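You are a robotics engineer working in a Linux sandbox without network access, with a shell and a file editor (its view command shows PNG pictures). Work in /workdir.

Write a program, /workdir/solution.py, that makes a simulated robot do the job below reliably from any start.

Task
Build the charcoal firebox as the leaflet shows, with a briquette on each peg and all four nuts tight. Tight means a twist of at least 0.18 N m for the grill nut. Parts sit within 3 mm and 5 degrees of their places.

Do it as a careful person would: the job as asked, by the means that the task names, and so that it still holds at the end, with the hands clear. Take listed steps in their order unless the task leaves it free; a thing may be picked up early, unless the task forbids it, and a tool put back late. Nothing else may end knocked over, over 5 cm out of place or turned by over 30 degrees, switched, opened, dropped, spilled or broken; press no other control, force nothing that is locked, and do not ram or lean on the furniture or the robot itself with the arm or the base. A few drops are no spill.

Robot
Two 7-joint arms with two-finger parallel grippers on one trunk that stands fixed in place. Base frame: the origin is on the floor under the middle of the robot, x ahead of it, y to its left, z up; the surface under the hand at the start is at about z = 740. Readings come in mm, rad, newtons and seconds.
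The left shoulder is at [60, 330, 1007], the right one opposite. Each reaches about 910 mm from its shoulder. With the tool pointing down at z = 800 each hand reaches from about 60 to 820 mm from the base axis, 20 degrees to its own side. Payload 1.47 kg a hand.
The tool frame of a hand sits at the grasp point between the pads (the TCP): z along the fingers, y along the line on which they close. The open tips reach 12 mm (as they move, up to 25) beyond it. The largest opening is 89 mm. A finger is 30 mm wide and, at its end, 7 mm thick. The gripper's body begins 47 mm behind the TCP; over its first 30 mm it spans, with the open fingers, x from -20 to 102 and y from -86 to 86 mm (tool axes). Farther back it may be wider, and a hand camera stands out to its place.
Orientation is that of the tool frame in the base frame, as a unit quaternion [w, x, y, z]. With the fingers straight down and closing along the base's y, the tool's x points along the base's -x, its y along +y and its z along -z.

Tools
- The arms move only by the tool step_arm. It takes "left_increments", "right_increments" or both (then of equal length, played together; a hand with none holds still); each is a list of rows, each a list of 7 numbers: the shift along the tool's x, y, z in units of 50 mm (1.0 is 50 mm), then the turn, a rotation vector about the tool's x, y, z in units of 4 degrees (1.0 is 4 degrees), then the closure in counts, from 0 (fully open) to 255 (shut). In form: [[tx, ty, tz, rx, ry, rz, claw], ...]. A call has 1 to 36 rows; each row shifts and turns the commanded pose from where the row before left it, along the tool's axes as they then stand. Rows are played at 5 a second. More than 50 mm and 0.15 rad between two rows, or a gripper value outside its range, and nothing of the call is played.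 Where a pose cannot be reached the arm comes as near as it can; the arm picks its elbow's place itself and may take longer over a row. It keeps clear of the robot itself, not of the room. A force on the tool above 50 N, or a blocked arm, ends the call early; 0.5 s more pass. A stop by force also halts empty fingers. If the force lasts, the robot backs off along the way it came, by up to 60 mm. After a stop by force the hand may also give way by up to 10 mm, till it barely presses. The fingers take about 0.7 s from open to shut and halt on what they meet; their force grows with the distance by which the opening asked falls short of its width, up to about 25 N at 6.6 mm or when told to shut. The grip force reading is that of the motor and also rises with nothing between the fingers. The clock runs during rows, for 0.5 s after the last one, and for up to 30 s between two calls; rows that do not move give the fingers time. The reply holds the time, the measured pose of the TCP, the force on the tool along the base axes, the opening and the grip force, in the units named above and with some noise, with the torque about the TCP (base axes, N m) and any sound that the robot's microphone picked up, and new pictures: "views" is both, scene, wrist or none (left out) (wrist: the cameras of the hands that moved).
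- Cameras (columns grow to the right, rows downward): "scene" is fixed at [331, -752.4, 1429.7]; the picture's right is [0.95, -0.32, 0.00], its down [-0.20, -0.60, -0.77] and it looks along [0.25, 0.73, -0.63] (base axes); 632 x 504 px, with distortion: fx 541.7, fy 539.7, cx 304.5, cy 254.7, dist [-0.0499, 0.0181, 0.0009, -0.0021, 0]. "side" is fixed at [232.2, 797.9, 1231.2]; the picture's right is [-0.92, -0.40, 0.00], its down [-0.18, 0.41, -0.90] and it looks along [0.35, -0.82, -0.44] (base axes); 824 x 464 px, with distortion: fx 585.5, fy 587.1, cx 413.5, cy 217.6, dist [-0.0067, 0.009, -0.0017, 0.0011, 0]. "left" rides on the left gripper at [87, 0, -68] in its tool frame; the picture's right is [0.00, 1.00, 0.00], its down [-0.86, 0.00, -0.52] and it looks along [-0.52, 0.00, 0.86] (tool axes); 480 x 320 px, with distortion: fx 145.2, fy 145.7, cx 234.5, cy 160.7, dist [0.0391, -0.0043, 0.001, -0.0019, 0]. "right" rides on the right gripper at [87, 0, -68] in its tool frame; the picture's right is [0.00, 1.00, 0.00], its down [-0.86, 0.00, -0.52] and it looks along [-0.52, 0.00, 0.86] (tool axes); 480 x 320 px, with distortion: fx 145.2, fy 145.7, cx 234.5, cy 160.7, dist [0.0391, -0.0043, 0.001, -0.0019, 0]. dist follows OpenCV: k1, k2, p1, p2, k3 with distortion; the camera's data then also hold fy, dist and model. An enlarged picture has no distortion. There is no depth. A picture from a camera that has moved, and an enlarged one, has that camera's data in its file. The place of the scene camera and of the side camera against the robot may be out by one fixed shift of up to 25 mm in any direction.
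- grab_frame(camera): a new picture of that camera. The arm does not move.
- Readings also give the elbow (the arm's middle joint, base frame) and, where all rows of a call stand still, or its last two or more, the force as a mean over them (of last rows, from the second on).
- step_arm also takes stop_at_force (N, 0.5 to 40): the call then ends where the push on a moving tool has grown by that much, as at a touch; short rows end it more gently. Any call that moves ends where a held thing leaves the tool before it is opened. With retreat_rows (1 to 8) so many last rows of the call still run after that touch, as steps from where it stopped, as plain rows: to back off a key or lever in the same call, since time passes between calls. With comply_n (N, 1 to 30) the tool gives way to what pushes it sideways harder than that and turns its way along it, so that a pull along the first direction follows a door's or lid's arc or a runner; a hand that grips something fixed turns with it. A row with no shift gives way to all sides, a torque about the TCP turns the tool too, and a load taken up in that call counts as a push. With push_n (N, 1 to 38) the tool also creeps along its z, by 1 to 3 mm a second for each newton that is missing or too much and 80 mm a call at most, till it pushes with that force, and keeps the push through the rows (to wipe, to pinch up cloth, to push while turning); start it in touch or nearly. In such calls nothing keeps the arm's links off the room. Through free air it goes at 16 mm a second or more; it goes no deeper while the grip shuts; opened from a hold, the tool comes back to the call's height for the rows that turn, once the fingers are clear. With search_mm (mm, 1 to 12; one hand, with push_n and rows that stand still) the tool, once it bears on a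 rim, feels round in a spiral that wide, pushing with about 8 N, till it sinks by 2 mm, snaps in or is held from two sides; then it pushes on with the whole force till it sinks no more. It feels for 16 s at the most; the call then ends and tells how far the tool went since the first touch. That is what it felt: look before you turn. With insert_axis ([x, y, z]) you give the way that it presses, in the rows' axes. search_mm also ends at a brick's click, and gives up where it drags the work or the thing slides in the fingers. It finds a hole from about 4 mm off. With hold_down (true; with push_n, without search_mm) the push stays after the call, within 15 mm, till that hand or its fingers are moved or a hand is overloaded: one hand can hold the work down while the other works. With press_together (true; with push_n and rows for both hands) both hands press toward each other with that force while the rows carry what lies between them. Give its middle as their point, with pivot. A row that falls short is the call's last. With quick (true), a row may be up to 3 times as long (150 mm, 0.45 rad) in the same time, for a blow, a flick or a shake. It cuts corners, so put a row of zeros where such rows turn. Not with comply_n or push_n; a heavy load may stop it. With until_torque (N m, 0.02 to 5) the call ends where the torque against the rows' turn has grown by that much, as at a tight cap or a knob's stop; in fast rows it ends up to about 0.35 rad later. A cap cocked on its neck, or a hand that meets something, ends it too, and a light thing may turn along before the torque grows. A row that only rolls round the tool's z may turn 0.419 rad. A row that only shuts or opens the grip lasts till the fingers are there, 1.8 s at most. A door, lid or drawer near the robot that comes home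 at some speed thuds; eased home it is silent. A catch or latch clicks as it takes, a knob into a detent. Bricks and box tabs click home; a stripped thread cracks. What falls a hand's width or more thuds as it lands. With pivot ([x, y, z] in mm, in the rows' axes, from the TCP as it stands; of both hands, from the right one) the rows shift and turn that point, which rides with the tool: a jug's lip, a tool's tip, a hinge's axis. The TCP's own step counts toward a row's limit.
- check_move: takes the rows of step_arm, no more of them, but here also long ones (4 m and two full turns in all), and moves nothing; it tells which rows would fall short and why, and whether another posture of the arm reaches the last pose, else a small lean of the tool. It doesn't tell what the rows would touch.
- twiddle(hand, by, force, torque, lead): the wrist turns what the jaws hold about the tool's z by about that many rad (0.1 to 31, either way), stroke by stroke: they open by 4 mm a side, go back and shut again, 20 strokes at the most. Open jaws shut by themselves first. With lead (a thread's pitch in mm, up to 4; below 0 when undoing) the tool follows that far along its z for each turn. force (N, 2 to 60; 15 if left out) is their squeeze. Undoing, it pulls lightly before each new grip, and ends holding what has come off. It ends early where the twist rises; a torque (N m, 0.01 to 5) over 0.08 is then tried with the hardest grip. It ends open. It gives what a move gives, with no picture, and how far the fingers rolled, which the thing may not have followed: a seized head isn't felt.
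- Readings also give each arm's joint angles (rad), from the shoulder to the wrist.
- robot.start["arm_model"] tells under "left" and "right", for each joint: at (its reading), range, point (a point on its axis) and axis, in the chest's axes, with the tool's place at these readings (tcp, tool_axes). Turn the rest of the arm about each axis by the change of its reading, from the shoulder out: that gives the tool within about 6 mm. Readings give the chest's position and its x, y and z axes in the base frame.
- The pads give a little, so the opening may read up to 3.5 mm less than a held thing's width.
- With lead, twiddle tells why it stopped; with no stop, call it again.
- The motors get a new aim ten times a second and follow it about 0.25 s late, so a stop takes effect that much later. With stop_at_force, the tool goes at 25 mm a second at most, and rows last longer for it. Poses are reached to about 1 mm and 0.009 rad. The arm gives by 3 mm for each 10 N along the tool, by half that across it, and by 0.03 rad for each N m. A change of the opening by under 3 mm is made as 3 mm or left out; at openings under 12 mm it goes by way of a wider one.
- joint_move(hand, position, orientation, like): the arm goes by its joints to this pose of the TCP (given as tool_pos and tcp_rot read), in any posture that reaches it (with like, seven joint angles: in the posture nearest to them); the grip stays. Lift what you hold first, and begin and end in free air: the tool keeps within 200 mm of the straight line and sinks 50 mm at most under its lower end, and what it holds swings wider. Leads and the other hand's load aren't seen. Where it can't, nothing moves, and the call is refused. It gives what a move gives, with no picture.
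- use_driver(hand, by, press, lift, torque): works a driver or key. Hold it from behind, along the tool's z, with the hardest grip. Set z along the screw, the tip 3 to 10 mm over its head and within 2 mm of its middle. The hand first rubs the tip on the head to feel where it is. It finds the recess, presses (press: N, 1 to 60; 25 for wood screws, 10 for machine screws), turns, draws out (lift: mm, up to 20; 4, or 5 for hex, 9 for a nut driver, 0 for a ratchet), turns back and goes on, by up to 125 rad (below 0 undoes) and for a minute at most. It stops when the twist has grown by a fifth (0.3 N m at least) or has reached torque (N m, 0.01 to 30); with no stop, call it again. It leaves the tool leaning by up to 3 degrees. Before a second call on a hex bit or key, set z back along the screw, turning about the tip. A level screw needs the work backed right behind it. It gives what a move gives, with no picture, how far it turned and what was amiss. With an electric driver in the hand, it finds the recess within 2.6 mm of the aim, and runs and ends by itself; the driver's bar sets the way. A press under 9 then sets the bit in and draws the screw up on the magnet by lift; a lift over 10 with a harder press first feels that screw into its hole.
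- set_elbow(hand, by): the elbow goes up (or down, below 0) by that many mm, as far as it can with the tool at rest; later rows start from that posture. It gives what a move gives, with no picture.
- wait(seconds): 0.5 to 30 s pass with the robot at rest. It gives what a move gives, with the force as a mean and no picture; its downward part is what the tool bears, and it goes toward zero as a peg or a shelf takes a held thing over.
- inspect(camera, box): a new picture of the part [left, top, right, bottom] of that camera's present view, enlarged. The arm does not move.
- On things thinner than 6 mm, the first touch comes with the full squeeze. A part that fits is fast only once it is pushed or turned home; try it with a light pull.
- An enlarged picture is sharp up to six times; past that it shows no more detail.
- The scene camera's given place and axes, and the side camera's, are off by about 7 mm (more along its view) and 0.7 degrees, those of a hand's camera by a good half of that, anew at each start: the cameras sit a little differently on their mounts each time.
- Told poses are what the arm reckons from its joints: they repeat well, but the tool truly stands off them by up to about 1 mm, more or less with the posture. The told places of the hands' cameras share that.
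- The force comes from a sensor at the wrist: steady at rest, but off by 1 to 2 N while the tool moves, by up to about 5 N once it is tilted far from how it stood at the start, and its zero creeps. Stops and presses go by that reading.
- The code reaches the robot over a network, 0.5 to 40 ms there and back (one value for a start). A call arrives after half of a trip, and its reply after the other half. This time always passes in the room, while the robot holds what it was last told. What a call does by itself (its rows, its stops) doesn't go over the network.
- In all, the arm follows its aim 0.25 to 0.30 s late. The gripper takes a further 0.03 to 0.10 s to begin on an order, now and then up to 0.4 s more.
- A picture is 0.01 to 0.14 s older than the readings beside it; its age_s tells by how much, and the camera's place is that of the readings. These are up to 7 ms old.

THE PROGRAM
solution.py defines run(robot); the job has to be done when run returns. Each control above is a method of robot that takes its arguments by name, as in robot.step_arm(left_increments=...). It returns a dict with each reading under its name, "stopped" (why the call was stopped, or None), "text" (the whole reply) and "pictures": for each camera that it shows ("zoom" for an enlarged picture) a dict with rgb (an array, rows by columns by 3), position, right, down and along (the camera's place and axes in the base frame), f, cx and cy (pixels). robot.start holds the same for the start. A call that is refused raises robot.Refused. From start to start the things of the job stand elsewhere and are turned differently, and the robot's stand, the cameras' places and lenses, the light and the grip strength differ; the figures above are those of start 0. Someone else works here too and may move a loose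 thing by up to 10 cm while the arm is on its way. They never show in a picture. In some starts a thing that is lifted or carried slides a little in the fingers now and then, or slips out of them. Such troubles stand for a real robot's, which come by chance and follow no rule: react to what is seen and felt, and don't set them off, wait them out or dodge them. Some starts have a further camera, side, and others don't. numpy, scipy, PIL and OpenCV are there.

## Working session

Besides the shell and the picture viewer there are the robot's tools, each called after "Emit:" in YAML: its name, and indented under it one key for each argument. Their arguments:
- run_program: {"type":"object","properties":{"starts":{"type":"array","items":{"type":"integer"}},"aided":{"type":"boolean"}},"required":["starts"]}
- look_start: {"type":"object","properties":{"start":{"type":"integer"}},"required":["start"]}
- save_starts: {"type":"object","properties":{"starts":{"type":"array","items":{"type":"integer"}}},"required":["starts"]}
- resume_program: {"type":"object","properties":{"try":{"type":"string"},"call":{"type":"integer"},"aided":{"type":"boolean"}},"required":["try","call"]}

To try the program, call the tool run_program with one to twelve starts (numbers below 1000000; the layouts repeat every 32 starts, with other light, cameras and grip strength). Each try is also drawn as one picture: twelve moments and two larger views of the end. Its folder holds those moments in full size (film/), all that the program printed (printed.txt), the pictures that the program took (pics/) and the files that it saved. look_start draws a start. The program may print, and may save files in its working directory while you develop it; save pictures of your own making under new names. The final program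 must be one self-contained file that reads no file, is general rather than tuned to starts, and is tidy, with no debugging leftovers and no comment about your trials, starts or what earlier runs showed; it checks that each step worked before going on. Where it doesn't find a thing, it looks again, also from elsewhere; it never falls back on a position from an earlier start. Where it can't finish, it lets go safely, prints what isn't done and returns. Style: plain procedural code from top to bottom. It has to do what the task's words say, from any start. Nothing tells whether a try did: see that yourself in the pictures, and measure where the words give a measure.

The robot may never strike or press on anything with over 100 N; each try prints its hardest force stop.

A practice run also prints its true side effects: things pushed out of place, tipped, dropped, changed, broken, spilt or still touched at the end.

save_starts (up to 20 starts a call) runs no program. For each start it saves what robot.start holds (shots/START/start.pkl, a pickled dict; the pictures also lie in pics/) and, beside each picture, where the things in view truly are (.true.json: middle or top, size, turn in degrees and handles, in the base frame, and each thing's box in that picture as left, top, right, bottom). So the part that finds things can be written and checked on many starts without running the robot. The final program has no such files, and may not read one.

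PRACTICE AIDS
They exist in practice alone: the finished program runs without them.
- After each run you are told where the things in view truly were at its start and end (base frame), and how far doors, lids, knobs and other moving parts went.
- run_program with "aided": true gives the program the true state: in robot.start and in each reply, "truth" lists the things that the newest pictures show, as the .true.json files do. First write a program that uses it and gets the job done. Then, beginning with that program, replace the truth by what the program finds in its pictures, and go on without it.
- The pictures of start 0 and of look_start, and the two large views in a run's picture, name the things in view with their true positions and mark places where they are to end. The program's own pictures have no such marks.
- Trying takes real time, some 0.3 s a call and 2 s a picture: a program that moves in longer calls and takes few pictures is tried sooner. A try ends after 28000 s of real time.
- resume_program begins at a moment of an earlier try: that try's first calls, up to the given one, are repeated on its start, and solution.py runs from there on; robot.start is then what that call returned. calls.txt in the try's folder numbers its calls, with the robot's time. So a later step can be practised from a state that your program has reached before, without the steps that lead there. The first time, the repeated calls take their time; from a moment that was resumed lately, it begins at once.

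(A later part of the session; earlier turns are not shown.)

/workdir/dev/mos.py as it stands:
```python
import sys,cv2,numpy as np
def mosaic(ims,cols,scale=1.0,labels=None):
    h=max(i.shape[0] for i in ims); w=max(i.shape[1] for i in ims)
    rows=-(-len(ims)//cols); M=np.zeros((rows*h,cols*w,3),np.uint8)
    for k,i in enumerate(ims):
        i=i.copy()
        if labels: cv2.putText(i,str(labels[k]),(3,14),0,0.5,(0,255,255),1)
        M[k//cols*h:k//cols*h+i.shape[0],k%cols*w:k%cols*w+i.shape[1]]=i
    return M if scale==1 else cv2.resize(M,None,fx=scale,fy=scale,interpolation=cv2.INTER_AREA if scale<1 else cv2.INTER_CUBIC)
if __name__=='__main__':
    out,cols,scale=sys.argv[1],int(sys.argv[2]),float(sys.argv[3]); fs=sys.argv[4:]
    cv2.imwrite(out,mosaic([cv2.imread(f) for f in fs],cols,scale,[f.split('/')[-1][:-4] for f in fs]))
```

```bash
cd /workdir && cat src/85_survey.py; cat dev/dbg.py; cat dev/lg.sh
```

```text
# ---------------------------------------------------------------- the job

STATIONS = [((470, 470), (480, -90)), ((730, 450), (740, -100)), ((730, 180), (760, -370)), ((470, 180), (480, -370))]
SURVEYS = [(vec(0, 0), 1140.0), (vec(-70, 60), 1100.0), (vec(-30, -70), 1170.0)]
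HANDY = 525.0   # with the hearth so far ahead, a hand that points straight down reaches all of it
HOOK_OPENING, HOOK_GAP = 60.0, 7.0


def survey(aside, height):
    """Pictures of the whole table."""
    return [picture for spots in STATIONS for picture in look_down(dict(zip(HANDS, aside + spots)), height)]


def calibrate(overview):
    """Finds how the cameras sit on the hands, from the hearth seen at three turns of each wrist."""
    base, pictures = hearth(), []
    base["pose"] = facing_robot(base)
    for hand, side in zip(HANDS, (1, -1)):
        for azimuth, slant, yaw in ((90, 28, 90), (180, 10, 180), (180, 35, 270)):
            pictures += views_of(hand, base, [direction(azimuth * side, slant)], 300, frame(R=downward(yaw * side)))
    fit([base], [ON_LEVEL], pictures, (16, 12, 8, 6, 4, 2.5, 1.5, 1), mounts=True)
    fit([base], [ON_LEVEL], pictures + overview, (3, 2, 1.5, 1, 1), mounts=True)
    say("calibrate", [round(support(base, [p]), 2) for p in pictures], fmt(base["pose"]), [fmt(m) for m in MOUNT.values()])
    return pictures


def take_stock(aside, height):
    """Looks the table over and finds what stands on it."""
    THINGS.clear()
    MOUNT.update({hand: frame() for hand in HANDS})
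    overview = survey(aside, height)
    find_table(overview)
    find_clutter(overview)
    if not find("hearth", overview, at_once=1):
        raise Trouble("the hearth is not to be seen")
    close_ups = calibrate(overview)
    if min(support(hearth(), [picture]) for picture in close_ups) < 0.3:
        raise Trouble("the close pictures of the hearth do not agree")
    find_rack(overview)
    for name in ("post", "front panel", "side panel"):
        find_in_slots(name, overview)
    find_board(overview)
    if not named("rack") or not named("grill"):
        raise Trouble("the rack and the grill are not both to be seen")
    fixed = named("hearth") + named("rack") + named("board")
    fit(fixed, [ON_LEVEL] * len(fixed), close_ups + overview, (3, 2, 1.5, 1, 1), mounts=True)
    for name in MOVABLE:
        find_parts(name, overview)


def look_everywhere(name, last_seen=()):
    """Looks the whole table over again, from one set of places after another, till a loose part of this kind shows."""
    for manner in SURVEYS:
        pictures = survey(*manner)
        say("look everywhere", name); keep("everywhere", pictures, name, last_seen)
        find_firebox(pictures)
        for board in named("rack") + named("board"):
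            find_again_with_load(board, pictures)
        for part in loose(*MOVABLE):
            views = best_pictures(centre(part), pictures)
            if views and not refit(part, views):
                forget(part)
        for other in {name, *MOVABLE}:
            find_parts(other, pictures, last_seen if other == name else ())
        if loose(name):
            return


def find_again(part):
    """Looks for a part around the spot where it was last, and then all over the table."""
    name, spot = part["name"], centre(part)
    hand = "left" if spot[1] > 40 else "right"
    make_room(hand, spot)
    pictures = [p for aside in ((-70, 50), (-10, -50), (50, 40)) for p in look_down({hand: spot[:2] + aside}, 1070.0)]
    say("look around", name, spot); keep("around", pictures, name, [spot])
    for board in named("rack") + named("board"):
        if np.linalg.norm(centre(board) - spot) < board["radius"]:
            find_again_with_load(board, pictures)
    if not find_parts(name, pictures, [spot]):
        look_everywhere(name, [spot])


def rise():
    """Lifts the hands straight up out of their work."""
    for hand in HANDS:
        if clearance(tool(hand), riding(hand), surroundings(without(THINGS, HELD.get(hand)))) < 15:
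            feel(hand, within_reach(hand, shifted(tool(hand), HOVER * UP)), 5.0, 18)


def attempt(step, *arguments):
    """Does a step; after trouble it frees the hands and finds what was lost. Returns whether the step went well."""
    lost = []
    for mishaps in range(6):
        try:
            if not mishaps:
                step(*arguments)
                return True
            rise()
            for hand in list(HELD):
                (put_back if mishaps < 4 else lay_down)(hand)
            while lost:
                find_again(lost.pop())
            return False
        except Lost as loss:
            print(f"Looking again, as {loss.args[0]}.")
            forget(loss.args[1])
            lost.append(loss.args[1])
        except Trouble as trouble:
            print(f"Trying again, as {trouble}.")
    return False


def move(part, goals):
    """One pick and place that brings the part to one of the goals, or to a stop on the way there."""
    plan = next_move(part, goals)
    hand = plan["hand"] if plan else "left" if centre(part)[1] > 0 else "right"
    pictures = examine(hand, part, plan["start"] @ plan["way"]["taking"] if plan else None)
    plan = next_move(part, goals, [hand])
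    if not plan:
        raise Trouble(f"no hand gets at the {part['name']}")
    say("plan", part["name"], plan["hand"], round(plan["cost"], 1), plan["opening"], fmt(plan["start"] @ plan["way"]["taking"] @ frame(R=DOWN)), plan["goal"]["base"]["name"], fmt(plan["goal"]["pose"] @ plan["way"]["holding"] @ frame(R=DOWN)))
    try:
        take(part, plan, pictures)
        deliver(plan["hand"], plan["goal"])
    except Trouble as trouble:
        if not isinstance(trouble, Lost):
            SETBACKS.append((plan["hand"], plan["way"]))
        raise


def standing_in(zone, parts):
    return [part for part in parts if distances(apply(part["pose"], part["cloud"]), zone["solids"]).min() < 0]


def zone_around(points, margin):
    """The space over these points and so far around them."""
    rim = cv2.convexHull((points[:, None, :2] + polygon(margin, 8)).reshape(-1, 2).astype(np.float32))[:, 0]
    return {"pose": frame(), **kind(prism(rim.astype(float), TABLE - 10, TABLE + 100, ""), spacing=50.0)}


def clear_away(zone, names):
    """Sets a loose part of these kinds that lies in the zone down elsewhere; returns whether there was one."""
    blocking = standing_in(zone, loose(*names))
    for part in blocking[:1]:
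        move(part, [o for _, options in stopovers(part, [zone]) for o in options if o["base"] is TABLE_TOP])
    return bool(blocking)


def free_pull():
    """The longest useful shift of the hearth toward the robot that leaves the boards and the cloth alone, or None."""
    outline, fixed = corners(hearth()), named("rack") + named("board") + named("cloth")
    for pull, aside in itertools.product(np.arange(centre(hearth())[0] - HANDY, 40, -10), (0, 12, -12, 24, -24)):
        shift = vec(-pull, aside, 0)
        if not standing_in(zone_around(np.r_[outline + 0.1 * shift, outline + shift], 5.0), fixed):
            return shift
    return None


def best_hook(shift):
    """The hand, and its pose on the hearth, to pull the hearth by its far edge with both fingers; or None."""
    base, touch, choices = hearth(), vec(-16, 0, tip_reach(HOOK_OPENING) - 18), []
    around = surroundings(without(THINGS, base))
    for hand, lean, aside in itertools.product(HANDS, range(0, 41, 8), (0, -12, 12)):
        R = rot_x(lean) @ downward(-90)
        hook = frame(vec(aside, 75 + HOOK_GAP, 26) - R @ touch, R)
        T = base["pose"] @ hook
        room = min(clearance(shifted(T, height * UP), gripper(HOOK_OPENING), around) for height in (0, HOVER))
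        cost = strain(hand, T, HOVER + 20) + strain(hand, shifted(T, shift), HOVER) + abs(aside) / 4 + 2 * max(0.0, 7 - room)
        say("hook", hand, lean, aside, round(room, 1), round(cost, 1)) if not aside else None
        if room > 1 and cost < math.inf:
            choices.append((cost, hand, hook))
    return min(choices, key=lambda choice: choice[0])[1:] if choices else None


def draw_hearth_near():
    """Slides a hearth that stands too far off toward the robot; returns whether there was anything to do."""
    base, shift = hearth(), free_pull()
    choice = None if shift is None else best_hook(shift)
    if choice is None:
        return False
    if clear_away(zone_around(np.r_[corners(base), corners(base) + shift], 20.0), MOVABLE):
        return True
    hand, hook = choice
    make_room(hand, centre(base), centre(base) + shift)
    set_opening(hand, HOOK_OPENING)
    come_down(hand, shifted(base["pose"] @ hook, HOVER * UP))
    if locate(base, [], [photo_of(hand, corners(base))], hand, 0.42):
        start, behind = base["pose"] @ hook, HOOK_GAP * base["pose"][:3, 1]
        if not feel(hand, start, 3.0, 6):
            feel(hand, shifted(start, shift - behind), 5.0, 25)
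            say("drawn", force(hand), shift, (tool(hand) - start)[:3, 3])
            feel(hand, shifted(tool(hand), behind), 3.0, 10)
            base["pose"] = shifted(base["pose"], (tool(hand) - start)[:3, 3] * (1, 1, 0))
            follow_hearth()
        back_off(hand, HOVER)
    find_firebox_again(hand)
    return True


def part_at(name, place):
    """The part that is built in at this place, or None."""
    return next((part for part in built() if part["name"] == name
                 and np.allclose(*[apply(T, part["middle"]) for T in (part["place"], place)])), None)


def steps_left():
    parts = [part_at(name, place) for name, place in STEPS]
    return [step for step, part in zip(STEPS, parts) if not part or part["name"] == "nut" and "tight" not in part]


def advance(name, place):
    """Does the next thing that this step needs."""
    if part_at(name, place):
        tighten(part_at(name, place))
        return
    for part in loose(name):
        if misfit(part, hearth()["pose"] @ place)[0] < 10:
            hand = "left" if centre(part)[1] > 0 else "right"
            if not check_seat(hand, part, hearth(), place, side_views(hand, part)):
                move(part, options_at(part, hearth(), place, ENTRY[name] + APPROACH))
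            return
    if not loose(name):
        look_everywhere(name)
        return
    if name == "slide" and any(clear_away(zone_around(corners(stand), 18.0), ("briquette", "nut"))
                               for stand in named("slide's stand")):
        return
    parts = sorted(loose(name), key=lambda part: centre(part)[0])
    goals = options_at(parts[0], hearth(), place, ENTRY[name] + APPROACH)
    move(next((part for part in parts if next_move(part, goals)), parts[0]), goals)


def do_step(name, place):
    """Works at one step of the leaflet, afresh after each mishap; returns whether it got done."""
    SETBACKS.clear()
    for _ in range(6):
        if free_pull() is not None:
            attempt(draw_hearth_near)
    for tries in range(1, 16):
        attempt(advance, name, place)
        if not steps_left() or steps_left()[0][1] is not place:
            return True
        if tries % 5 == 0:
            attempt(look_everywhere, name)
    return False


def run(robot):
    chest = vec(*robot.start["chest position"])
    LINK.update(robot=robot, left=chest + (60, 330, 0), right=chest + (60, -330, 0), lenses=robot.start["pictures"])
    READING.update(robot.start)
    CLAW.update(left=0.0, right=0.0)
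    if any(attempt(take_stock, *manner) for manner in SURVEYS):
        while steps_left() and do_step(*steps_left()[0]):
            pass
    for hand in HANDS:
        attempt(park, hand)
    if steps_left():
        print(f"Not done: {', '.join(name for name, _ in steps_left())}.")
    else:
        print("The firebox is built and its four nuts are tight.")




import pickle, time, traceback, builtins
np.set_printoptions(precision=2,suppress=True,linewidth=200,legacy='1.25')
COUNT=[0]
_command=command
def command(name,**a):
    COUNT[0]+=1
    r=_command(name,**a)
    if r.get('stopped') and 'as much as was asked' not in r['stopped'] and 'twist' not in r['stopped']: say('STOPPED',name,r['stopped'][:200])
    extra=[l for l in r.get('text','').split('\n') if l and not l.startswith(('t:','left_','right_','chest','stopped','fingers rolled','strokes','left joints allow','right joints allow','stops so far'))] if name!='inspect' else []
    if extra: say('TEXT',' / '.join(extra)[:260])
    return r
def say(*a):
    with open('log.txt','a') as f: builtins.print('%4d %6.1f'%(COUNT[0],READING.get('t',0)),*a,file=f)
def print(*a): builtins.print(*a); say('PRINT',*a)
def fmt(T): return '%s tilt %.1f yaw %.1f'%(np.round(T[:3,3],1),angle_between(T[:3,2],UP),heading((turn(-swing(UP,T[:3,2]))@T[:3,:3])[:,0]))
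def show(tag,pictures,parts,skip=()):
    ims=[]; keep=list(THINGS); THINGS[:]=without(THINGS,*skip)
    for p in pictures:
        im=(255*(p['rgb'][...,::-1]/255.)**.6).astype(np.uint8).copy()
        for part in parts:
            e=visible_edges(part,p,blockers_of(part,p,parts))
            for u in project(p,apply(part['pose'],e[:,:3])):
                cv2.circle(im,tuple(np.round(u*16).astype(int)),9,(0,255,0) if part['colour']=='red' else (0,0,255),-1,cv2.LINE_AA,4)
        ims.append(im)
    THINGS[:]=keep
    cv2.imwrite('v%04d_%s.jpg'%(COUNT[0],tag),np.hstack(ims),[1,88])
_IDS={id(v):(n,k) for n,m in KINDS.items() for k,v in m.items() if k in ('edges','solids','corners','cloud','shape','alike') and type(v) is not tuple or k=='shape'}
class _P(pickle.Pickler):
    def persistent_id(self,o): return _IDS.get(id(o))
class _U(pickle.Unpickler):
    def persistent_load(self,i): return KINDS[i[0]][i[1]]
def slim(o):
    if isinstance(o,dict) and 'rgb' in o: return {k:v for k,v in o.items() if k not in ('soft','maps','colours')}
    if isinstance(o,(list,tuple)): return type(o)(slim(v) for v in o)
    if isinstance(o,dict) and "pose" not in o: return {k:slim(v) for k,v in o.items()}
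    return o
def save(path,a=()):
    _P(open(path,'wb')).dump(dict(args=slim(a),THINGS=THINGS,HELD=HELD,MOUNT=MOUNT,READING=READING,WOOD=WOOD,CLAW=CLAW,ON_TABLE=ON_TABLE,count=COUNT[0],lenses={h:{q:LINK['lenses'][h][q] for q in ('f','cx','cy')} for h in HANDS}))
def dump(tag): save('state_%04d.pkl'%COUNT[0]); say('STATE',tag)
def keep(tag,*a): save('case_%04d_%s.pkl'%(COUNT[0],tag),a)
def restore(path):
    D=_U(open(path,'rb')).load()
    for t in D['THINGS']:
        if t['name'] in KINDS: t.update(KINDS[t['name']])
    THINGS[:]=D['THINGS']; MOUNT.update(D['MOUNT']); CLAW.update(D['CLAW']); HELD.update(D['HELD']); WOOD.update(D['WOOD']); ON_TABLE[:]=D['ON_TABLE']; COUNT[0]=D['count']
    LINK['lenses']=D.get('lenses',{h:{'f':145.2,'cx':234.5,'cy':160.7} for h in HANDS})
def recorded(f):
    def g(*a,**k):
        keep(f.__name__,*a); return f(*a,**k)
    return g
for _n in ('locate','check_grip','refit','find_table','calibrate'): globals()[_n]=recorded(globals()[_n])
_take_stock,_do_step,_run,_advance,_draw=take_stock,do_step,run,advance,draw_hearth_near
class Enough(Exception): pass
def take_stock(*a):
    if RESUME: restore(RESUME)
    else:
        _take_stock(*a); dump('stock'); say('THINGS',[(t['name'],np.round(centre(t)).astype(int).tolist()) for t in THINGS])
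def do_step(name,place):
    if len(STEPS)-len(steps_left())>=LAST: raise Enough()
    say('STEP',len(STEPS)-len(steps_left()),name)
    return _do_step(name,place)
def advance(name,place):
    dump('advance '+name); return _advance(name,place)
def draw_hearth_near():
    dump('draw'); return _draw()
import glob
def run(robot):
    robot.start.setdefault('pictures',{})
    try: _run(robot)
    except Enough: pass
    except Exception:
        say(traceback.format_exc()); keep('crash'); builtins.print(traceback.format_exc()[-300:])
#!/bin/sh
# lg.sh RUN_START [from] [to] [exclude]  (RUN_START like 030_start97 or 030*97)
grep -v "adjust\|feel .* None\|refine\|STATE\|THINGS${4:+\\|$4}" /workdir/runs/$1*/log.txt | awk -v a=${2:-0} -v b=${3:-99999} '!($1+0>0) || ($1>=a && $1<=b)' | sed 's/stopped in row.*tool got/STOP/; s/array//g; s/np.float64//g; s/  */ /g' | cut -c1-${W:-190} | head -${N:-60}
```

```bash
cd /workdir && cat src/50_vision.py
```

```text
# ---------------------------------------------------------------- pictures

CAMERA = frame((87, 0, -68), np.array([[0, -0.8572, -0.515], [1, 0, 0], [0, -0.515, 0.8572]]))
MOUNT = {hand: frame() for hand in HANDS}   # how each camera truly sits, against its told place


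def photo(hand, box):
    picture = dict(command("inspect", camera=hand, box=[int(round(b)) for b in box])["pictures"]["zoom"])
    axes = Rotation.from_matrix(np.c_[picture["right"], picture["down"], picture["along"]]).as_matrix()
    picture.update(hand=hand, told=frame(picture["position"], axes), shift=np.zeros(3),
                   hands=[s for h in HANDS for s in placed_solids(screen(opening(h)), tool(h))])
    return developed(picture)


def developed(picture):
    picture["soft"] = cv2.GaussianBlur(np.sqrt(picture["rgb"].astype(np.float32) / 255), (0, 0), 0.8)
    picture["maps"] = {}
    return picture


def photo_of(hand, points, margin=12.0):
    """An enlarged picture that just holds these points."""
    lens = LINK["lenses"][hand]
    seen = apply(inverse(tool(hand) @ CAMERA @ MOUNT[hand]), points)
    depth = seen[:, 2:].clip(20)
    slopes, pad = seen[:, :2] / depth, margin / depth
    size = vec(480, 320)
    low = ((slopes - pad).min(0) * lens["f"] + (lens["cx"], lens["cy"])).clip(0, size)
    high = ((slopes + pad).max(0) * lens["f"] + (lens["cx"], lens["cy"])).clip(0, size)
    half = size / 2 * np.clip(((high - low) / size).max(), 1 / 6, 1)
    middle = ((low + high) / 2).clip(half, size - half)
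    return photo(hand, [*(middle - half), *(middle + half)])


def camera(picture):
    return shifted(picture["told"] @ MOUNT[picture["hand"]], picture["shift"])


def pixels(picture, seen):
    """Where points, given in the camera's frame, show in the picture."""
    return seen[..., :2] / seen[..., 2:].clip(1) * picture["f"] + (picture["cx"], picture["cy"])


def project(picture, points):
    return pixels(picture, apply(inverse(camera(picture)), points))


def inside(picture, uv, border=3):
    height, width = picture["rgb"].shape[:2]
    return (uv[..., 0] > border) & (uv[..., 0] < width - 1 - border) & \
           (uv[..., 1] > border) & (uv[..., 1] < height - 1 - border)


def in_the_way(eye, part, others):
    """Those of the others that may hide some of the part."""
    ray = centre(part) - eye
    near = []
    for other in others:
        share = np.clip((centre(other) - eye) @ ray / (ray @ ray), 0, 1)
        if np.linalg.norm(eye + share * ray - centre(other)) < other["radius"] + share * part["radius"]:
            near.append(other)
    return near


def visible_edges(part, picture, blockers, every=1):
    """The points of the part's edges that the picture shows, and the edges' directions there."""
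    T, edges, eye = part["pose"], part["edges"], camera(picture)[:3, 3]
    own_eye = apply(inverse(T), eye)
    rays = unit(own_eye - edges[:, :3])
    facing = np.sum(edges[:, 6:9] * rays, 1) > 0, np.sum(edges[:, 9:12] * rays, 1) > 0
    shown = np.where(edges[:, 12] > 0, facing[0] ^ facing[1], facing[0] | facing[1])
    edges = edges[shown & (np.abs(np.sum(edges[:, 3:6] * rays, 1)) < 0.985)][::every]
    edges = edges[inside(picture, project(picture, apply(T, edges[:, :3])))]
    edges = edges[~hidden(edges[:, :3], own_eye, part["solids"])]
    points = apply(T, edges[:, :3])
    return edges[~hidden(points + 2.5 * unit(eye - points), eye, blockers)]


def blockers_of(part, picture, parts=()):
    others = without(THINGS, part, *parts, *part.get("members", ())) + without(parts, part)
    return picture["hands"] + solids_of(in_the_way(camera(picture)[:3, 3], part, others))


def outline(part, picture, edges):
    """Edge points in the camera's frame, their pixels, and the pixel directions across the edges."""
    T = inverse(camera(picture)) @ part["pose"]
    seen = apply(T, edges[:, :3])
    uv = pixels(picture, seen)
    along = unit(pixels(picture, apply(T, edges[:, :3] + 0.1 * edges[:, 3:6])) - uv)
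    return seen, uv, along[:, ::-1] * (-1, 1)


def grain(picture, seen):
    """By how much a close view widens the search for edges."""
    return max(1.0, picture["f"] / seen[:, 2].mean() / 2.5)


def nearest_edges(picture, uv, across, reach):
    """How far (pixels) the likeliest edge lies from each point, and how much it counts."""
    steps = np.linspace(-2.5 * reach, 2.5 * reach, max(15, int(5 * reach) | 1))
    contrast = 0
    for aside, sign in itertools.product((-2, 0, 2), (-1, 1)):
        at = (uv + aside * across[:, ::-1] * (1, -1))[:, None] + (steps[:, None] + 0.7 * sign) * across[:, None]
        contrast += sign / 3 * cv2.remap(picture["soft"], at.astype(np.float32), None, cv2.INTER_LINEAR,
                                         borderMode=cv2.BORDER_REPLICATE)
    size = np.linalg.norm(contrast, axis=2)
    before, here, after = size[:, :-2], size[:, 1:-1], size[:, 2:]
    worth = (here >= before) * (here > after) * (here > 0.008) * here / (here + 0.03) \
        * np.exp(-0.5 * (steps[1:-1] / reach) ** 2)
    best = np.arange(len(uv)), worth.argmax(1)
    fine = 0.5 * (before - after)[best] / np.minimum((before - 2 * here + after)[best], -1e-9)
    return steps[1:-1][best[1]] + fine.clip(-1, 1) * (steps[1] - steps[0]), worth[best]


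def doubt(shift, twist, axes=np.eye(3)):
    """The weight of a guessed pose that may be out by so many mm and degrees along these axes."""
    weight = np.zeros((6, 6))
    weight[:3, :3] = axes @ np.diag(np.broadcast_to(shift, 3) ** -2.0) @ axes.T
    weight[3:, 3:] = axes @ np.diag(np.radians(np.broadcast_to(twist, 3)) ** -2.0) @ axes.T
    return weight


def fit(parts, doubts, pictures, reaches=(4, 2.5, 1.5, 1, 1), astray=0.5, mounts=False):
    """Moves the parts till their edges lie on those in the pictures.

    Each camera may stand off its told place by about astray mm; with mounts, the way that the
    cameras sit on the hands is fitted too.
    """
    first_shift, first_mount = 6 * len(parts), 6 * len(parts) + 3 * len(pictures)
    prior = block_diag(*doubts, *[np.eye(3) / s ** 2 for s in np.broadcast_to(astray, len(pictures))],
                       *[doubt(8, 0.8) if mounts else doubt(1e-4, 1e-4)] * 2)
    moved = np.zeros(len(prior))
    for picture in pictures:
        picture["shift"] = np.zeros(3)
    for reach in reaches:
        slopes, misses, worths = [np.zeros((0, len(prior)))], [np.zeros(0)], [np.zeros(0)]
        for (i, part), (k, picture) in itertools.product(enumerate(parts), enumerate(pictures)):
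            edges = visible_edges(part, picture, blockers_of(part, picture, parts))
            if len(edges) < 6:
                continue
            seen, uv, across = outline(part, picture, edges)
            scale = grain(picture, seen)
            miss, worth = nearest_edges(picture, uv, across, reach * scale)
            pull = np.c_[across, -np.sum(across * seen[:, :2], 1) / seen[:, 2]] * picture["f"] / seen[:, 2:]
            push = pull @ camera(picture)[:3, :3].T
            mount = first_mount + 6 * HANDS.index(picture["hand"])
            slope = np.zeros((len(edges), len(prior)))
            slope[:, 6 * i:6 * i + 6] = np.c_[push, np.cross(apply(part["pose"], edges[:, :3]) - centre(part), push)]
            slope[:, first_shift + 3 * k:first_shift + 3 * k + 3] = -push
            slope[:, mount:mount + 6] = -np.c_[pull, np.cross(seen, pull)]
            slopes.append(slope / scale)
            misses.append(miss / scale)
            worths.append(worth)
        slope, miss, worth = np.concatenate(slopes), np.concatenate(misses), np.concatenate(worths)
        step = np.zeros(len(prior))
        for _ in range(6):
            left = miss - slope @ step
            weight = worth / (1 + (2 * left / reach) ** 2) / reach
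            step += np.linalg.solve(slope.T @ (slope * weight[:, None]) + prior,
                                    slope.T @ (weight * left) - prior @ (moved + step))
        moved += step
        for i, part in enumerate(parts):
            R, pivot = turn(step[6 * i + 3:6 * i + 6]), centre(part)
            part["pose"] = frame(pivot + step[6 * i:6 * i + 3] - R @ pivot, R) @ part["pose"]
        for k, picture in enumerate(pictures):
            picture["shift"] = moved[first_shift + 3 * k:first_shift + 3 * k + 3].copy()
        for hand, change in zip(HANDS, step[first_mount:].reshape(2, 6)):
            MOUNT[hand] = MOUNT[hand] @ frame(change[:3], turn(change[3:]))


def edge_worths(part, picture, edges):
    """How clearly the picture shows an edge at each of these points of the part."""
    if not len(edges):
        return np.zeros(0)
    seen, uv, across = outline(part, picture, edges)
    return nearest_edges(picture, uv, across, grain(picture, seen))[1]


def support(part, pictures):
    """How well the pictures bear out the part's pose, from 0 to 1."""
    worths = [edge_worths(part, p, visible_edges(part, p, blockers_of(part, p))) for p in pictures]
    return np.concatenate([np.zeros(10)] + worths).mean()


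def is_there(part, pictures, least=0.42):
    """Whether the part's edges show, and better than those of the firebox that it would hide."""
    worths = [np.full(10, least)]
    for whole, picture in itertools.product([firebox([part]) for _ in named("hearth")], pictures):
        edges = visible_edges(whole, picture, blockers_of(dict(whole, members=whole["members"] + [part]), picture))
        covered = hidden(apply(whole["pose"], edges[:, :3]), camera(picture)[:3, 3], solids_of([part]))
        worths.append(edge_worths(whole, picture, edges[covered]))
    say("there", part["name"], round(support(part, pictures), 2), round(np.concatenate(worths).mean(), 2))
    return support(part, pictures) > max(0.27, np.concatenate(worths).mean())


def edge_map(picture, slack):
    """For eight directions, how strong an edge runs within slack pixels of each pixel."""
    if slack not in picture["maps"]:
        du, dv = (cv2.Sobel(picture["soft"], -1, *order, scale=0.18) for order in ((1, 0), (0, 1)))
        whole = np.sum(du * du + dv * dv, 2) + 1e-9
        layers = []
        for a in np.arange(8) * np.pi / 8:
            share = np.sum((du * math.cos(a) + dv * math.sin(a)) ** 2, 2) / whole
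            layer = (np.sqrt(whole) / (np.sqrt(whole) + 0.04) * share ** 4).astype(np.float32)
            layer = cv2.dilate(layer, cv2.getStructuringElement(cv2.MORPH_ELLIPSE, (2 * slack + 1,) * 2))
            layers.append(cv2.GaussianBlur(layer, (0, 0), 0.5 * slack + 0.3))
        picture["maps"][slack] = np.array(layers)
    return picture["maps"][slack]


def cells(points):
    return np.round((points[..., :2] + (0, 800)) / 2).astype(np.int32).clip(0, 799)


def relief(level):
    """The height of what is known to stand at each spot, in cells of 2 mm."""
    heights = np.full((800, 800), level, np.float32)
    solids = solids_of([part for part in THINGS if part["name"] in KINDS])
    for _, points in sorted(solids, key=lambda solid: solid[1][:, 2].max()):
        cv2.fillConvexPoly(heights, cv2.convexHull(cells(points)[:, ::-1].copy()), max(level, points[:, 2].max()))
    return heights


def landing(part, shifts, heights):
    """These level shifts of the part, each with the rise or fall that sets it down on the relief."""
    points = apply(part["pose"], part["cloud"][::1 + len(part["cloud"]) // 200])
    points = np.r_[points, [min(corners(part), key=lambda corner: corner[2])]]
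    inward = (centre(part) - points) * (1, 1, 0)
    at = cells(points + 4 * inward / np.linalg.norm(inward, axis=1, keepdims=True).clip(4) + shifts[:, None])
    return np.c_[shifts[:, :2], (heights[at[..., 0], at[..., 1]] - points[:, 2]).max(1)]


def best_poses(part, poses, shifts, pictures, step, keep=3, most=90, heights=None):
    """Tries each pose with each shift against the pictures' edges; returns the best ones."""
    blockers = [blockers_of(dict(part, pose=poses[0]), picture) for picture in pictures]
    found = []
    for pose in poses:
        trial = dict(part, pose=pose)
        moves = shifts if heights is None else landing(trial, shifts, heights)
        total, count = np.zeros(len(moves)), np.full(len(moves), 15.0)
        for picture, in_front in zip(pictures, blockers):
            edges = visible_edges(trial, picture, in_front, 1 + len(part["edges"]) // (2 * most))
            if len(edges) < 4:
                continue
            seen, _, across = outline(trial, picture, edges)
            layer = np.round(np.arctan2(across[:, 1], across[:, 0]) * 8 / np.pi).astype(int) % 8
            maps = edge_map(picture, int(np.clip(round(0.5 * step * picture["f"] / seen[:, 2].mean()), 1, 8)))
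            uv = pixels(picture, seen + (moves @ camera(picture)[:3, :3])[:, None])
            shown = inside(picture, uv)
            at = np.round(uv * shown[..., None]).astype(int)
            total += np.sum(maps[layer, at[..., 1], at[..., 0]] * shown, 1)
            count += shown.sum(1)
        best = np.argmax(total / count)
        found.append((total[best] / count[best], shifted(pose, moves[best])))
    return [pose for _, pose in sorted(found, key=lambda pair: -pair[0])[:keep]]


def grid(step, *halves):
    """Shifts on a grid that reaches so far to either side along each axis."""
    ranges = [np.arange(-(half // step), half // step + 1) * step for half in halves]
    return np.stack(np.meshgrid(*ranges), -1).reshape(-1, 3)


def fitted(part, pose, weight, pictures, reaches, astray=0.5):
    """A trial fit of the part from this pose, with how well the pictures bear it out."""
    kept, part["pose"] = part["pose"], pose
    fit([part], [weight], pictures, reaches, astray)
    trial = dict(part, support=support(part, pictures), shifts=[picture["shift"] for picture in pictures])
    part["pose"] = kept
    return trial


def best_of(trials, pictures, bonus=lambda trial: 0.0):
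    """The best of the trial fits; the pictures' cameras are put where that fit has them."""
    best = max(trials, key=lambda trial: trial["support"] + bonus(trial))
    for picture, shift in zip(pictures, best["shifts"]):
        picture["shift"] = shift
    return best


def refine(part, weight, poses, pictures, astray=0.5, reaches=(2.5, 1.5, 1, 1)):
    """Fits the part from its pose and from these others, and keeps the fit that is borne out best."""
    trials = [fitted(part, pose, weight, pictures, reaches, astray) for pose in [part["pose"]] + poses]
    best = best_of(trials, pictures, lambda trial: 0.04 * (trial is trials[0]))
    say("refine", part["name"], [(round(float(t["support"]), 2), round(float(gap(t["pose"], trials[0]["pose"])[0]), 1)) for t in trials])
    part.update(pose=best["pose"], support=best["support"])
    return part["support"]
```

```bash
cd /workdir && cat src/55_finding.py; cat dev/lib.py
```

```text
# ---------------------------------------------------------------- finding things

FIELD = np.stack(np.meshgrid(np.arange(200.0, 1000, 4), np.arange(-640.0, 780, 4), indexing="ij"), -1)
ON_TABLE = np.ones(FIELD.shape[:2], bool)
ON_LEVEL = doubt((20, 20, 0.2), (0.05, 0.05, 5))
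WOOD = {}      # the table's tints, as each hand's camera sees them


def tints(picture):
    """For each pixel: red against blue, red against green, and brightness, as logarithms."""
    red, green, blue = np.moveaxis(np.log(cv2.GaussianBlur(picture["rgb"].astype(np.float32), (0, 0), 1.0) + 4), 2, 0)
    return np.stack([red - blue, red - green, (red + green + blue) / 3], -1)


def colours(picture):
    """Which pixels have each of the parts' colours."""
    if "colours" not in picture:
        warm, red, bright = np.moveaxis(tints(picture) - WOOD[picture["hand"]], 2, 0)
        wooden = (np.abs(warm) < 0.15) & (np.abs(red) < 0.1)
        bright = bright - np.median(bright[wooden] if wooden.any() else bright)
        grey = (warm < -0.26) & (red > -0.45)
        picture["colours"] = {"dark": grey & (bright < -0.25), "light": grey & (bright > -0.4), "wood": wooden,
                              "steel": (warm < -0.17) & (red > -0.45) & (bright > -0.6),
                              "red": (red > 0.17) & (red > 0.55 * warm), "teal": red < -0.5,
                              "yellow": (warm > 0.35) & (red < 0.35 * warm)}
    return picture["colours"]


def silhouette(picture, solids):
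    mask = np.zeros(picture["rgb"].shape[:2], np.uint8)
    for solid in placed_solids(solids, inverse(camera(picture))):
        seen = solid[1] if solid[1][:, 2].min() > 10 else cloud_of([solid], 10.0)
        seen = seen[seen[:, 2] > 10]
        if len(seen):
            cv2.fillConvexPoly(mask, cv2.convexHull(np.round(pixels(picture, seen)).astype(np.int32)), 1)
    return mask


def votes(colour, height, pictures, sought=()):
    """For each spot of the field, how many of the pictures show an unknown thing of this colour there."""
    points = np.concatenate([FIELD, np.full(FIELD.shape[:2] + (1,), height)], 2)
    shown, coloured = np.zeros(FIELD.shape[:2]), np.zeros(FIELD.shape[:2])
    for picture in pictures:
        solids = picture["hands"] + solids_of([part for part in without(THINGS, *sought) if part["colour"]])
        known = cv2.dilate(silhouette(picture, solids), np.ones((5, 5)))
        uv = project(picture, points).astype(np.float32)
        weight = inside(picture, uv) * unit(camera(picture)[:3, 3] - points)[..., 2].clip(0) ** 6
        coloured += weight * cv2.remap((colours(picture)[colour] & (known == 0)).astype(np.float32), uv, None,
                                       cv2.INTER_LINEAR)
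        shown += weight
    return coloured / (shown + 0.02) * ON_TABLE


def peaks(name, pictures, sought=()):
    """Spots where the pictures show an unknown thing of this kind's colour and size, the likeliest first."""
    _, width, height = LYING[name]
    tried, count = np.zeros(FIELD.shape[:2], bool), None
    while True:
        if count != len(THINGS):
            count, vote = len(THINGS), votes(KINDS[name]["colour"], TABLE + height, pictures, sought)
            vote = cv2.GaussianBlur(vote, (0, 0), width / 14) - 0.8 * cv2.GaussianBlur(vote, (0, 0), width / 6)
        if (vote * ~tried).max() < 0.06:
            return
        spot = FIELD[np.unravel_index((vote * ~tried).argmax(), vote.shape)]
        tried |= np.linalg.norm(FIELD - spot, axis=2) < 0.6 * width
        yield spot


def colour_share(part, pictures):
    """How much of the part has its colour in the pictures."""
    points = np.concatenate([size * ends + (1 - size) * ends.mean(0)
                             for _, ends in solids_of([part])[:5] for size in (0.25, 0.5, 0.75)])
    hits = [False]
    for picture in pictures:
        uv = project(picture, points)
        shown = inside(picture, uv) & ~hidden(points, camera(picture)[:3, 3], blockers_of(part, picture))
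        hits += list(colours(picture)[part["colour"]][tuple(np.round(uv[shown, ::-1]).astype(int).T)])
    return np.mean(hits)


def resting(name, R, spot, level):
    """The pose in which the part, turned by R, stands on this level with its middle over the spot."""
    model = KINDS[name]
    return frame((*(spot[:2] - (R @ model["middle"])[:2]), level - (model["corners"] @ R[2]).min()), R)


def spun(tilts, period, step):
    return [rot_z(a) @ R for R in tilts for a in np.arange(0, period, step)]


def leaning(turns, angle):
    return [L @ R for L in (rot_x(angle), rot_x(-angle), rot_y(angle), rot_y(-angle)) for R in turns]


# How each part may lie, how wide it shows from above, and how high its colour lies over the table.
LEVEL = [np.eye(3)]
LYING = {
    "hearth": (spun(LEVEL, 90, 3), 150, 26),
    "grate": (spun(LEVEL, 90, 5) + leaning(spun(LEVEL, 90, 9), 12), 90, 18),
    "ash pan": (spun(LEVEL, 90, 5) + leaning(spun(LEVEL, 90, 9), 12), 90, 14),
    "grill": (spun(LEVEL, 180, 3) + leaning(spun(LEVEL, 180, 6), 7), 130, 22),
    "briquette": (spun(LEVEL, 60, 10) + leaning(spun(LEVEL, 60, 15), 17)
                  + spun([rot_y(90)], 180, 10), 34, 30),
    "nut": (LEVEL + leaning(LEVEL, 22) + spun([rot_x(48), rot_x(90)], 360, 20) + [rot_x(180)], 22, 15),
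    "slide": (spun([rot_x(65), rot_x(80), rot_x(93), rot_x(-90), rot_x(0)], 360, 8), 45, 16),
    "front panel": (spun(LEVEL + [rot_x(-90), rot_x(85)], 360, 5), 60, 35),
    "side panel": (spun(LEVEL, 180, 5) + spun([rot_x(90)], 180, 5), 80, 5),
    "post": (spun([rot_x(90)], 360, 6), 24, 14),
}


def best_pictures(point, pictures, count=3):
    showing = [p for p in pictures if inside(p, project(p, point), 8)]
    return sorted(showing, key=lambda p: -unit(camera(p)[:3, 3] - point)[2])[:count]


def settle(name, poses, pictures):
    """Trial fits of such a part from each of these poses, both free to tilt and not."""
    weights = doubt((8, 8, 3), 10), doubt((8, 8, 0.3), (0.1, 0.1, 10))
    return [fitted(thing(name, pose), pose, weight, pictures, (4, 3, 2, 1.5, 1, 1)) for pose in poses for weight in weights]


def find_at(name, spot, pictures, span):
    """The best fit of such a part within span of the spot, however it lies and on whatever."""
    heights, best = relief(TABLE + 19 if name == "grill" and not named("board") else TABLE), []
    for _, turns in itertools.groupby(LYING[name][0], key=lambda R: round(R[2, 2], 2)):
        poses = [resting(name, R, spot, heights[tuple(cells(spot))]) for R in turns]
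        best += best_poses(thing(name, poses[0]), poses, grid(3.0, span, span, 0), pictures[:2], 3.0, 2, heights=heights)
    return best_of(settle(name, best, pictures), pictures,
                   lambda part: 0.03 * (abs(part["pose"][2, 2] - best[0][2, 2]) < 0.001)
                   - 0.012 * min(12.0, abs(landing(part, np.zeros((1, 3)), heights)[0, 2])))


def find(name, pictures, count=1, at_once=3, last_seen=()):
    """Looks for so many more parts of this kind in the pictures; adds them to THINGS and returns them."""
    _, width, height = LYING[name]
    searches = ((spot, 9 + 0.15 * width) for spot in itertools.islice(peaks(name, pictures), count + 4))
    found, doubtful = [], []

    def accept(part):
        if len(found) < count and all(np.linalg.norm(centre(part) - centre(p)) > 0.5 * width for p in named(name)):
            found.append(part)
            THINGS.append(part)

    for spot, span in itertools.chain(searches, [(spot[:2], 48.0) for spot in last_seen]):
        views = best_pictures(vec(*spot, TABLE + height), pictures, at_once)
        if views:
            part = find_at(name, spot, views, span)
            share = colour_share(part, views)
            say("find", name, round(part["support"], 2), round(share, 2), fmt(part["pose"]))
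            if part["support"] > 0.52 and share > 0.5:
                accept(part)
            elif share > 0.35 and is_there(part, views, 0.47 - 0.12 * share):
                doubtful.append(part)
        if len(found) == count:
            break
    for part in sorted(doubtful, key=lambda part: -part["support"]):
        accept(part)
    return found


def patch(vote, size):
    """The spots of the field in those patches of the vote that have room for this size (mm by mm)."""
    labels = cv2.connectedComponents((vote > 0.5).astype(np.uint8))[1]
    cores = cv2.erode((labels > 0).astype(np.uint8), np.ones((size[0] // 4, size[1] // 4)), borderValue=0)
    return FIELD[np.isin(labels, labels[cores > 0])]


def find_table(pictures):
    for hand in HANDS:
        WOOD[hand] = np.median([np.median(tints(p), (0, 1)) for p in pictures if p["hand"] == hand], 0)
    wood = FIELD[cv2.medianBlur((votes("wood", TABLE, pictures) > 0.5).astype(np.uint8), 11) > 0]
    ON_TABLE[:] = ((FIELD > wood.min(0) + (-40, 8)) & (FIELD < wood.max(0) - (0, 8))).all(2)


def find_clutter(pictures):
    """Adds the leaflet and the cloth to THINGS, as things to keep clear of."""
    paper = patch(cv2.blur(votes("light", TABLE, pictures), (15, 1)) * (FIELD[..., 0] > 500), (12, 200))
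    if len(paper):
        near = paper[:, 0].min()
        foot = paper[paper[:, 0] < near + 40, 1]
        wedge = plate(vec([near - 6, 0], [near + 250, 0], [near + 250, 260], [near + 200, 260]),
                      foot.min() - 10, foot.max() + 10, "")
        THINGS.append({"name": "leaflet", "pose": frame(TABLE * UP), **kind(wedge, colour="light", spacing=8.0)})
    cloth = patch(votes("teal", TABLE + 25, pictures), (24, 24))
    if len(cloth):
        rim = cv2.approxPolyDP(cv2.convexHull(cloth.astype(np.float32)), 4, True)[:, 0]
        heap = [prism(rim.mean(0) + (rim - rim.mean(0)) * size, 0, top, "") for size, top in ((0.9, 25), (0.7, 75))]
        THINGS.append({"name": "cloth", "pose": frame(TABLE * UP), **kind(*heap, spacing=4.0)})


def find_near(name, poses, pictures, span, weight, least):
    """Fits a thing that has to stand near one of these poses; adds it to THINGS if it is there."""
    part = thing(name, poses[0])
    views = best_pictures(centre(part), pictures, 4)
    step = max(2.0, span / 14)
    part["pose"] = best_poses(part, poses, grid(step, span, span, 0), views, step, keep=1)[0]
    fit([part], [weight], views, (3, 2, 1.5, 1, 1) if span else (1.5, 1))
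    part["support"] = support(part, views)
    say("near", name, round(part["support"], 2), fmt(part["pose"]))
    found = [part] if part["support"] > least else []
    THINGS.extend(found)
    return found


def facing_robot(part):
    """The part's pose set level on the table, with its front to the robot."""
    yaw = wrap(heading(part["pose"][:, 0]) + 90, 90 if part["name"] == "hearth" else 180) - 90
    return frame((*part["pose"][:2, 3], TABLE), rot_z(yaw))


def find_rack(pictures):
    """The rack, known by the red panel in it."""
    red = cv2.GaussianBlur(votes("red", TABLE + 45, pictures), (0, 0), 6)
    guess = frame((*FIELD[np.unravel_index(red.argmax(), red.shape)], TABLE), rot_z(-90)) @ frame((45, 10, 0))
    guesses = [guess @ frame(R=rot_z(a)) for a in np.arange(-6, 6.1, 1.5)]
    for rack in find_near("rack", guesses, pictures, 56.0, ON_LEVEL, 0.25):
        THINGS.append(thing("slide's stand", rack["pose"] @ frame((-45, -58, 8))))


def find_board(pictures):
    """The grill and the board that it lies on."""
    for grill in find("grill", pictures):
        guesses = [facing_robot(grill) @ frame((55, -60, 0), rot_z(a)) for a in range(-7, 8)]
        find_near("board", guesses, pictures, 20.0, ON_LEVEL, 0.25)


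def find_again_with_load(board, pictures):
    """Fits the rack or the board afresh; what stands on it goes along with it."""
    before, views = board["pose"], best_pictures(centre(board), pictures)
    load = [part for part in without(THINGS, hearth(), *built(), *HELD.values())
            if part["name"] in KINDS and (np.abs(apply(inverse(before), centre(part))[:2]) < (135, 150)).all()]
    turned, whole = [before @ frame(R=rot_z(a)) for a in range(-8, 9, 2)], dict(board, members=load)
    if views and refine(whole, ON_LEVEL, best_poses(whole, turned, grid(3.0, 45, 45, 0), views, 3.0, most=150), views) > 0.3:
        say("board", board["name"], round(whole["support"], 2), np.round(gap(before, whole["pose"]), 1))
        for part in load:
            part["pose"] = whole["pose"] @ inverse(before) @ part["pose"]


def free_slots(name, part=None):
    """The slots for parts of this kind in which no other is known to stand, each with the thing that it is in."""
    holder, slots = SLOTS.get(name, (None, []))
    return [(base, slot) for base in named(holder) for slot in slots
            if all(gap(base["pose"] @ slot, other["pose"])[0] > 20 for other in without(loose(name), part))]


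def find_in_slots(name, pictures):
    found = []
    for base, slot in free_slots(name):
        leans = [base["pose"] @ slot @ frame(R=rot_x(a)) for a in (0, -2, 2)]
        found += find_near(name, leans, pictures, 0, doubt(0.5, 0.5), 0.42 if name == "slide" else 0.3)
    while missing(name) < 0:
        forget(found.pop(np.argmin([part["support"] for part in found])))
    return found


def find_in_place(name, pictures):
    """Looks whether such a part has come to lie in the place that is to be filled next."""
    for step, place in STEPS[len(built()):][:1]:
        part = thing(step, hearth()["pose"] @ place)
        views = best_pictures(centre(part), pictures)
        if step == name and views and all(misfit(other, part["pose"])[0] > 15 for other in loose(name)):
            refine(part, doubt(2, 2), best_poses(part, [part["pose"]], grid(1.0, 4, 4, 0), views, 1.0), views)
            if colour_share(part, views) > 0.35 and is_there(part, views):
                THINGS.append(part)
                return [part]
    return []


def missing(name):
    return sum(step == name for step, _ in STEPS) - len(named(name))


def find_parts(name, pictures, last_seen=()):
    """Looks for the parts of this kind that are missing; returns those that it finds."""
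    found = find_in_slots(name, pictures)
    if missing(name) > 0:
        found += find_in_place(name, pictures)
    if missing(name) > 0:
        found += find(name, pictures, missing(name), last_seen=last_seen)
    return found


def find_firebox(pictures):
    """Looks for the hearth with what is built on it, wherever it now stands; returns whether it is found."""
    whole, poses = firebox(), []
    for spot in [centre(whole)[:2], *itertools.islice(peaks("hearth", pictures, whole["members"]), 3)]:
        turned = [frame((*spot, TABLE), whole["pose"][:3, :3] @ rot_z(a)) for a in range(-44, 45, 2)]
        views = best_pictures(vec(*spot, TABLE), pictures, 2)
        poses += best_poses(whole, turned, grid(3.0, 39, 39, 0), views, 3.0, keep=2, most=150)
    if refine(whole, ON_LEVEL, poses, pictures, reaches=(4, 2.5, 1.5, 1, 1)) < 0.35:
        return False
    say("firebox", round(whole["support"], 2), fmt(whole["pose"]), np.round(gap(whole["pose"], hearth()["pose"]), 1))
    show("firebox", pictures[:3], [whole])
    hearth()["pose"] = whole["pose"] if built() else facing_robot(dict(hearth(), pose=whole["pose"]))
    follow_hearth()
    return True


import sys,glob,pickle,json,time
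sys.path.insert(0,'/workdir/dev')
from mos import mosaic
for _f in sorted(glob.glob("/workdir/src/*.py")): exec(compile(open(_f).read(),_f,'exec'))
np.set_printoptions(precision=2,suppress=True,linewidth=170)
def bright(rgb,g=0.6): return (255*(rgb[...,::-1]/255.)**g).astype(np.uint8)
def overlay(picture,parts,scale=1.0,label=None):
    im=cv2.resize(bright(picture['rgb']),None,fx=scale,fy=scale,interpolation=cv2.INTER_CUBIC)
    for part in parts:
        if not len(part['edges']): continue
        e=visible_edges(part,picture,blockers_of(part,picture,parts))
        for u in project(picture,apply(part['pose'],e[:,:3])):
            cv2.circle(im,tuple(np.round(((u+.5)*scale-.5)*16).astype(int)),9,(0,255,0) if part['colour']=='red' else (0,0,255),-1,cv2.LINE_AA,4)
    if label: cv2.putText(im,label,(3,14),0,0.45,(0,255,255),1)
    return im
SHOWN=[]
def say(*a): print(*a)
def show(ims,cols=3,out='/workdir/pics/a.png',skip=()):
    if isinstance(ims,str):
        keep=list(THINGS); THINGS[:]=without(THINGS,*skip); SHOWN.extend(overlay(p,out,label=ims) for p in cols); THINGS[:]=keep
    else: cv2.imwrite(out,mosaic(ims,cols))
def fmt(T): return '%s tilt %.1f yaw %.1f'%(np.round(T[:3,3],1),angle_between(T[:3,2],UP),heading((turn(-swing(UP,T[:3,2]))@T[:3,:3])[:,0]))
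LINK.update(left=vec(60,330,1007),right=vec(60,-330,1007))
NAMES={'cast iron hearth':'hearth','corner post':'post','draft slide':'slide','fire grate':'grate','hex briquette':'briquette'}
def surveys(): return sorted(glob.glob('/workdir/runs/009_*/survey.pkl')+glob.glob('/workdir/runs/010_*/survey.pkl'))
def load(f):
    D=pickle.load(open(f,'rb')); THINGS.clear()
    for h in HANDS: MOUNT[h]=frame()
    for p in D['survey']+D['cal']: developed(p)
    D['truth']=list({(t['name'],tuple(t['centre'])):dict(t,name=NAMES.get(t['name'],t['name'])) for t in D['truth']}.values())
    D['start']=f.split('start')[-1].split('/')[0]
    return D
def truthcal(D):
    H=[t for t in D['truth'] if t['name']=='hearth'][0]
    h=thing('hearth',frame((*H['centre'][:2],740),rot_z(H['yaw'])))
    for p in D['cal']+D['survey']: p['shift']=np.zeros(3)
    fit([h],[doubt((30,30,.5),(.1,.1,10))],D['cal'],(16,12,8,6,4,2.5,1.5,1,1),mounts=True)
    return h,H
def ortho(pics,z=748,step=2.0,box=(230,1000,-620,760)):
    x,y=np.meshgrid(np.arange(box[1],box[0],-step),np.arange(box[3],box[2],-step),indexing='ij')
    P=np.stack([x,y,np.full_like(x,z)],-1); best=np.full(x.shape,1e9); out=np.zeros(x.shape+(3,),np.uint8)
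    for p in pics:
        uv=project(p,P).astype(np.float32); d=np.linalg.norm(P[...,:2]-camera(p)[:2,3],axis=2); ok=inside(p,uv)&(d<best)
        out[ok]=cv2.remap(bright(p['rgb']),uv,None,cv2.INTER_LINEAR)[ok]; best[ok]=d[ok]
    return out
class _U(pickle.Unpickler):
    def persistent_load(self,i): return KINDS[i[0]][i[1]]
def keep(*a): pass
def case(f):
    D=_U(open(glob.glob(f if f[0] in './' else '/workdir/runs/'+f)[0],'rb')).load(); ON_TABLE[:]=D.get('ON_TABLE',True); THINGS[:]=D['THINGS']; HELD.clear(); HELD.update(D['HELD']); MOUNT.update(D['MOUNT']); READING.clear(); READING.update(D['READING']); WOOD.update(D['WOOD']); CLAW.update(D['CLAW']); LINK['lenses']=D['lenses']
    for t in THINGS:
        if t['name'] in KINDS: t.update(KINDS[t['name']])
    for a in D['args']:
        if isinstance(a,list):
            for p in a:
                if isinstance(p,dict) and 'rgb' in p: developed(p)
    return D['args']
```

```bash
cd /workdir && grep -n "PRINT\|STEP" runs/035_start112/log.txt | head -30; grep -n "PRINT\|STEP" runs/035_start119/log.txt | head -30
```

```text
44:  28   42.5 STEP 0 ash pan
155:  98  167.7 STEP 1 grate
205: 133  212.4 STEP 2 briquette
258: 170  259.5 STEP 3 briquette
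274: 184  278.3 PRINT Trying again, as the fingers missed the briquette.
279: 189  285.2 PRINT Looking again, as the briquette is not where it was.
323: 225  334.8 STEP 4 briquette
365: 256  382.6 STEP 5 briquette
405: 286  428.3 STEP 6 post
448: 318  472.2 STEP 7 post
491: 350  515.7 STEP 8 post
537: 384  560.9 STEP 9 post
578: 414  599.0 STEP 10 side panel
624: 447  649.7 STEP 11 side panel
643: 465  679.0 PRINT Looking again, as the side panel slipped out of the fingers.
693: 502  731.8 STEP 12 side panel
697: 506  739.6 PRINT Trying again, as no hand gets at the side panel.
701: 510  745.5 PRINT Trying again, as no hand gets at the side panel.
705: 514  751.3 PRINT Trying again, as no hand gets at the side panel.
709: 518  757.1 PRINT Trying again, as no hand gets at the side panel.
713: 522  762.9 PRINT Trying again, as no hand gets at the side panel.
739: 538  788.2 PRINT Trying again, as no hand gets at the side panel.
743: 542  794.5 PRINT Trying again, as no hand gets at the side panel.
747: 546  800.8 PRINT Trying again, as no hand gets at the side panel.
751: 550  807.1 PRINT Trying again, as no hand gets at the side panel.
755: 554  813.4 PRINT Trying again, as no hand gets at the side panel.
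783: 571  846.3 PRINT Trying again, as no hand gets at the side panel.
789: 576  853.6 PRINT Trying again, as no hand gets at the side panel.
793: 580  860.0 PRINT Trying again, as no hand gets at the side panel.
797: 584  866.3 PRINT Trying again, as no hand gets at the side panel.
40:  29   45.0 STEP 0 ash pan
203: 133  228.8 STEP 1 grate
250: 166  271.9 STEP 2 briquette
260: 175  285.9 PRINT Looking again, as the briquette is not under the hand.
310: 217  347.3 STEP 3 briquette
352: 248  392.7 STEP 4 briquette
405: 285  443.5 STEP 5 briquette
443: 314  490.6 STEP 6 post
486: 346  536.0 STEP 7 post
527: 377  579.2 STEP 8 post
570: 409  624.4 STEP 9 post
617: 443  675.5 STEP 10 side panel
672: 480  737.0 PRINT Trying again, as the side panel sits badly in the fingers.
686: 494  763.3 PRINT Looking again, as the side panel is not where it was.
732: 530  814.2 STEP 11 side panel
774: 560  867.2 STEP 12 side panel
781: 567  883.1 PRINT Trying again, as no hand gets at the side panel.
787: 572  891.2 PRINT Trying again, as no hand gets at the side panel.
793: 577  899.2 PRINT Trying again, as no hand gets at the side panel.
797: 581  906.1 PRINT Trying again, as no hand gets at the side panel.
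803: 586  913.6 PRINT Trying again, as no hand gets at the side panel.
806: 587  915.4 PRINT Trying again, as a hand has no free way.
812: 592  922.1 PRINT Trying again, as no hand gets at the side panel.
818: 597  929.7 PRINT Trying again, as no hand gets at the side panel.
824: 602  937.0 PRINT Trying again, as no hand gets at the side panel.
830: 607  944.6 PRINT Trying again, as no hand gets at the side panel.
836: 612  952.2 PRINT Trying again, as no hand gets at the side panel.
839: 613  954.0 PRINT Trying again, as a hand has no free way.
845: 618  960.6 PRINT Trying again, as no hand gets at the side panel.
851: 623  968.1 PRINT Trying again, as no hand gets at the side panel.
```

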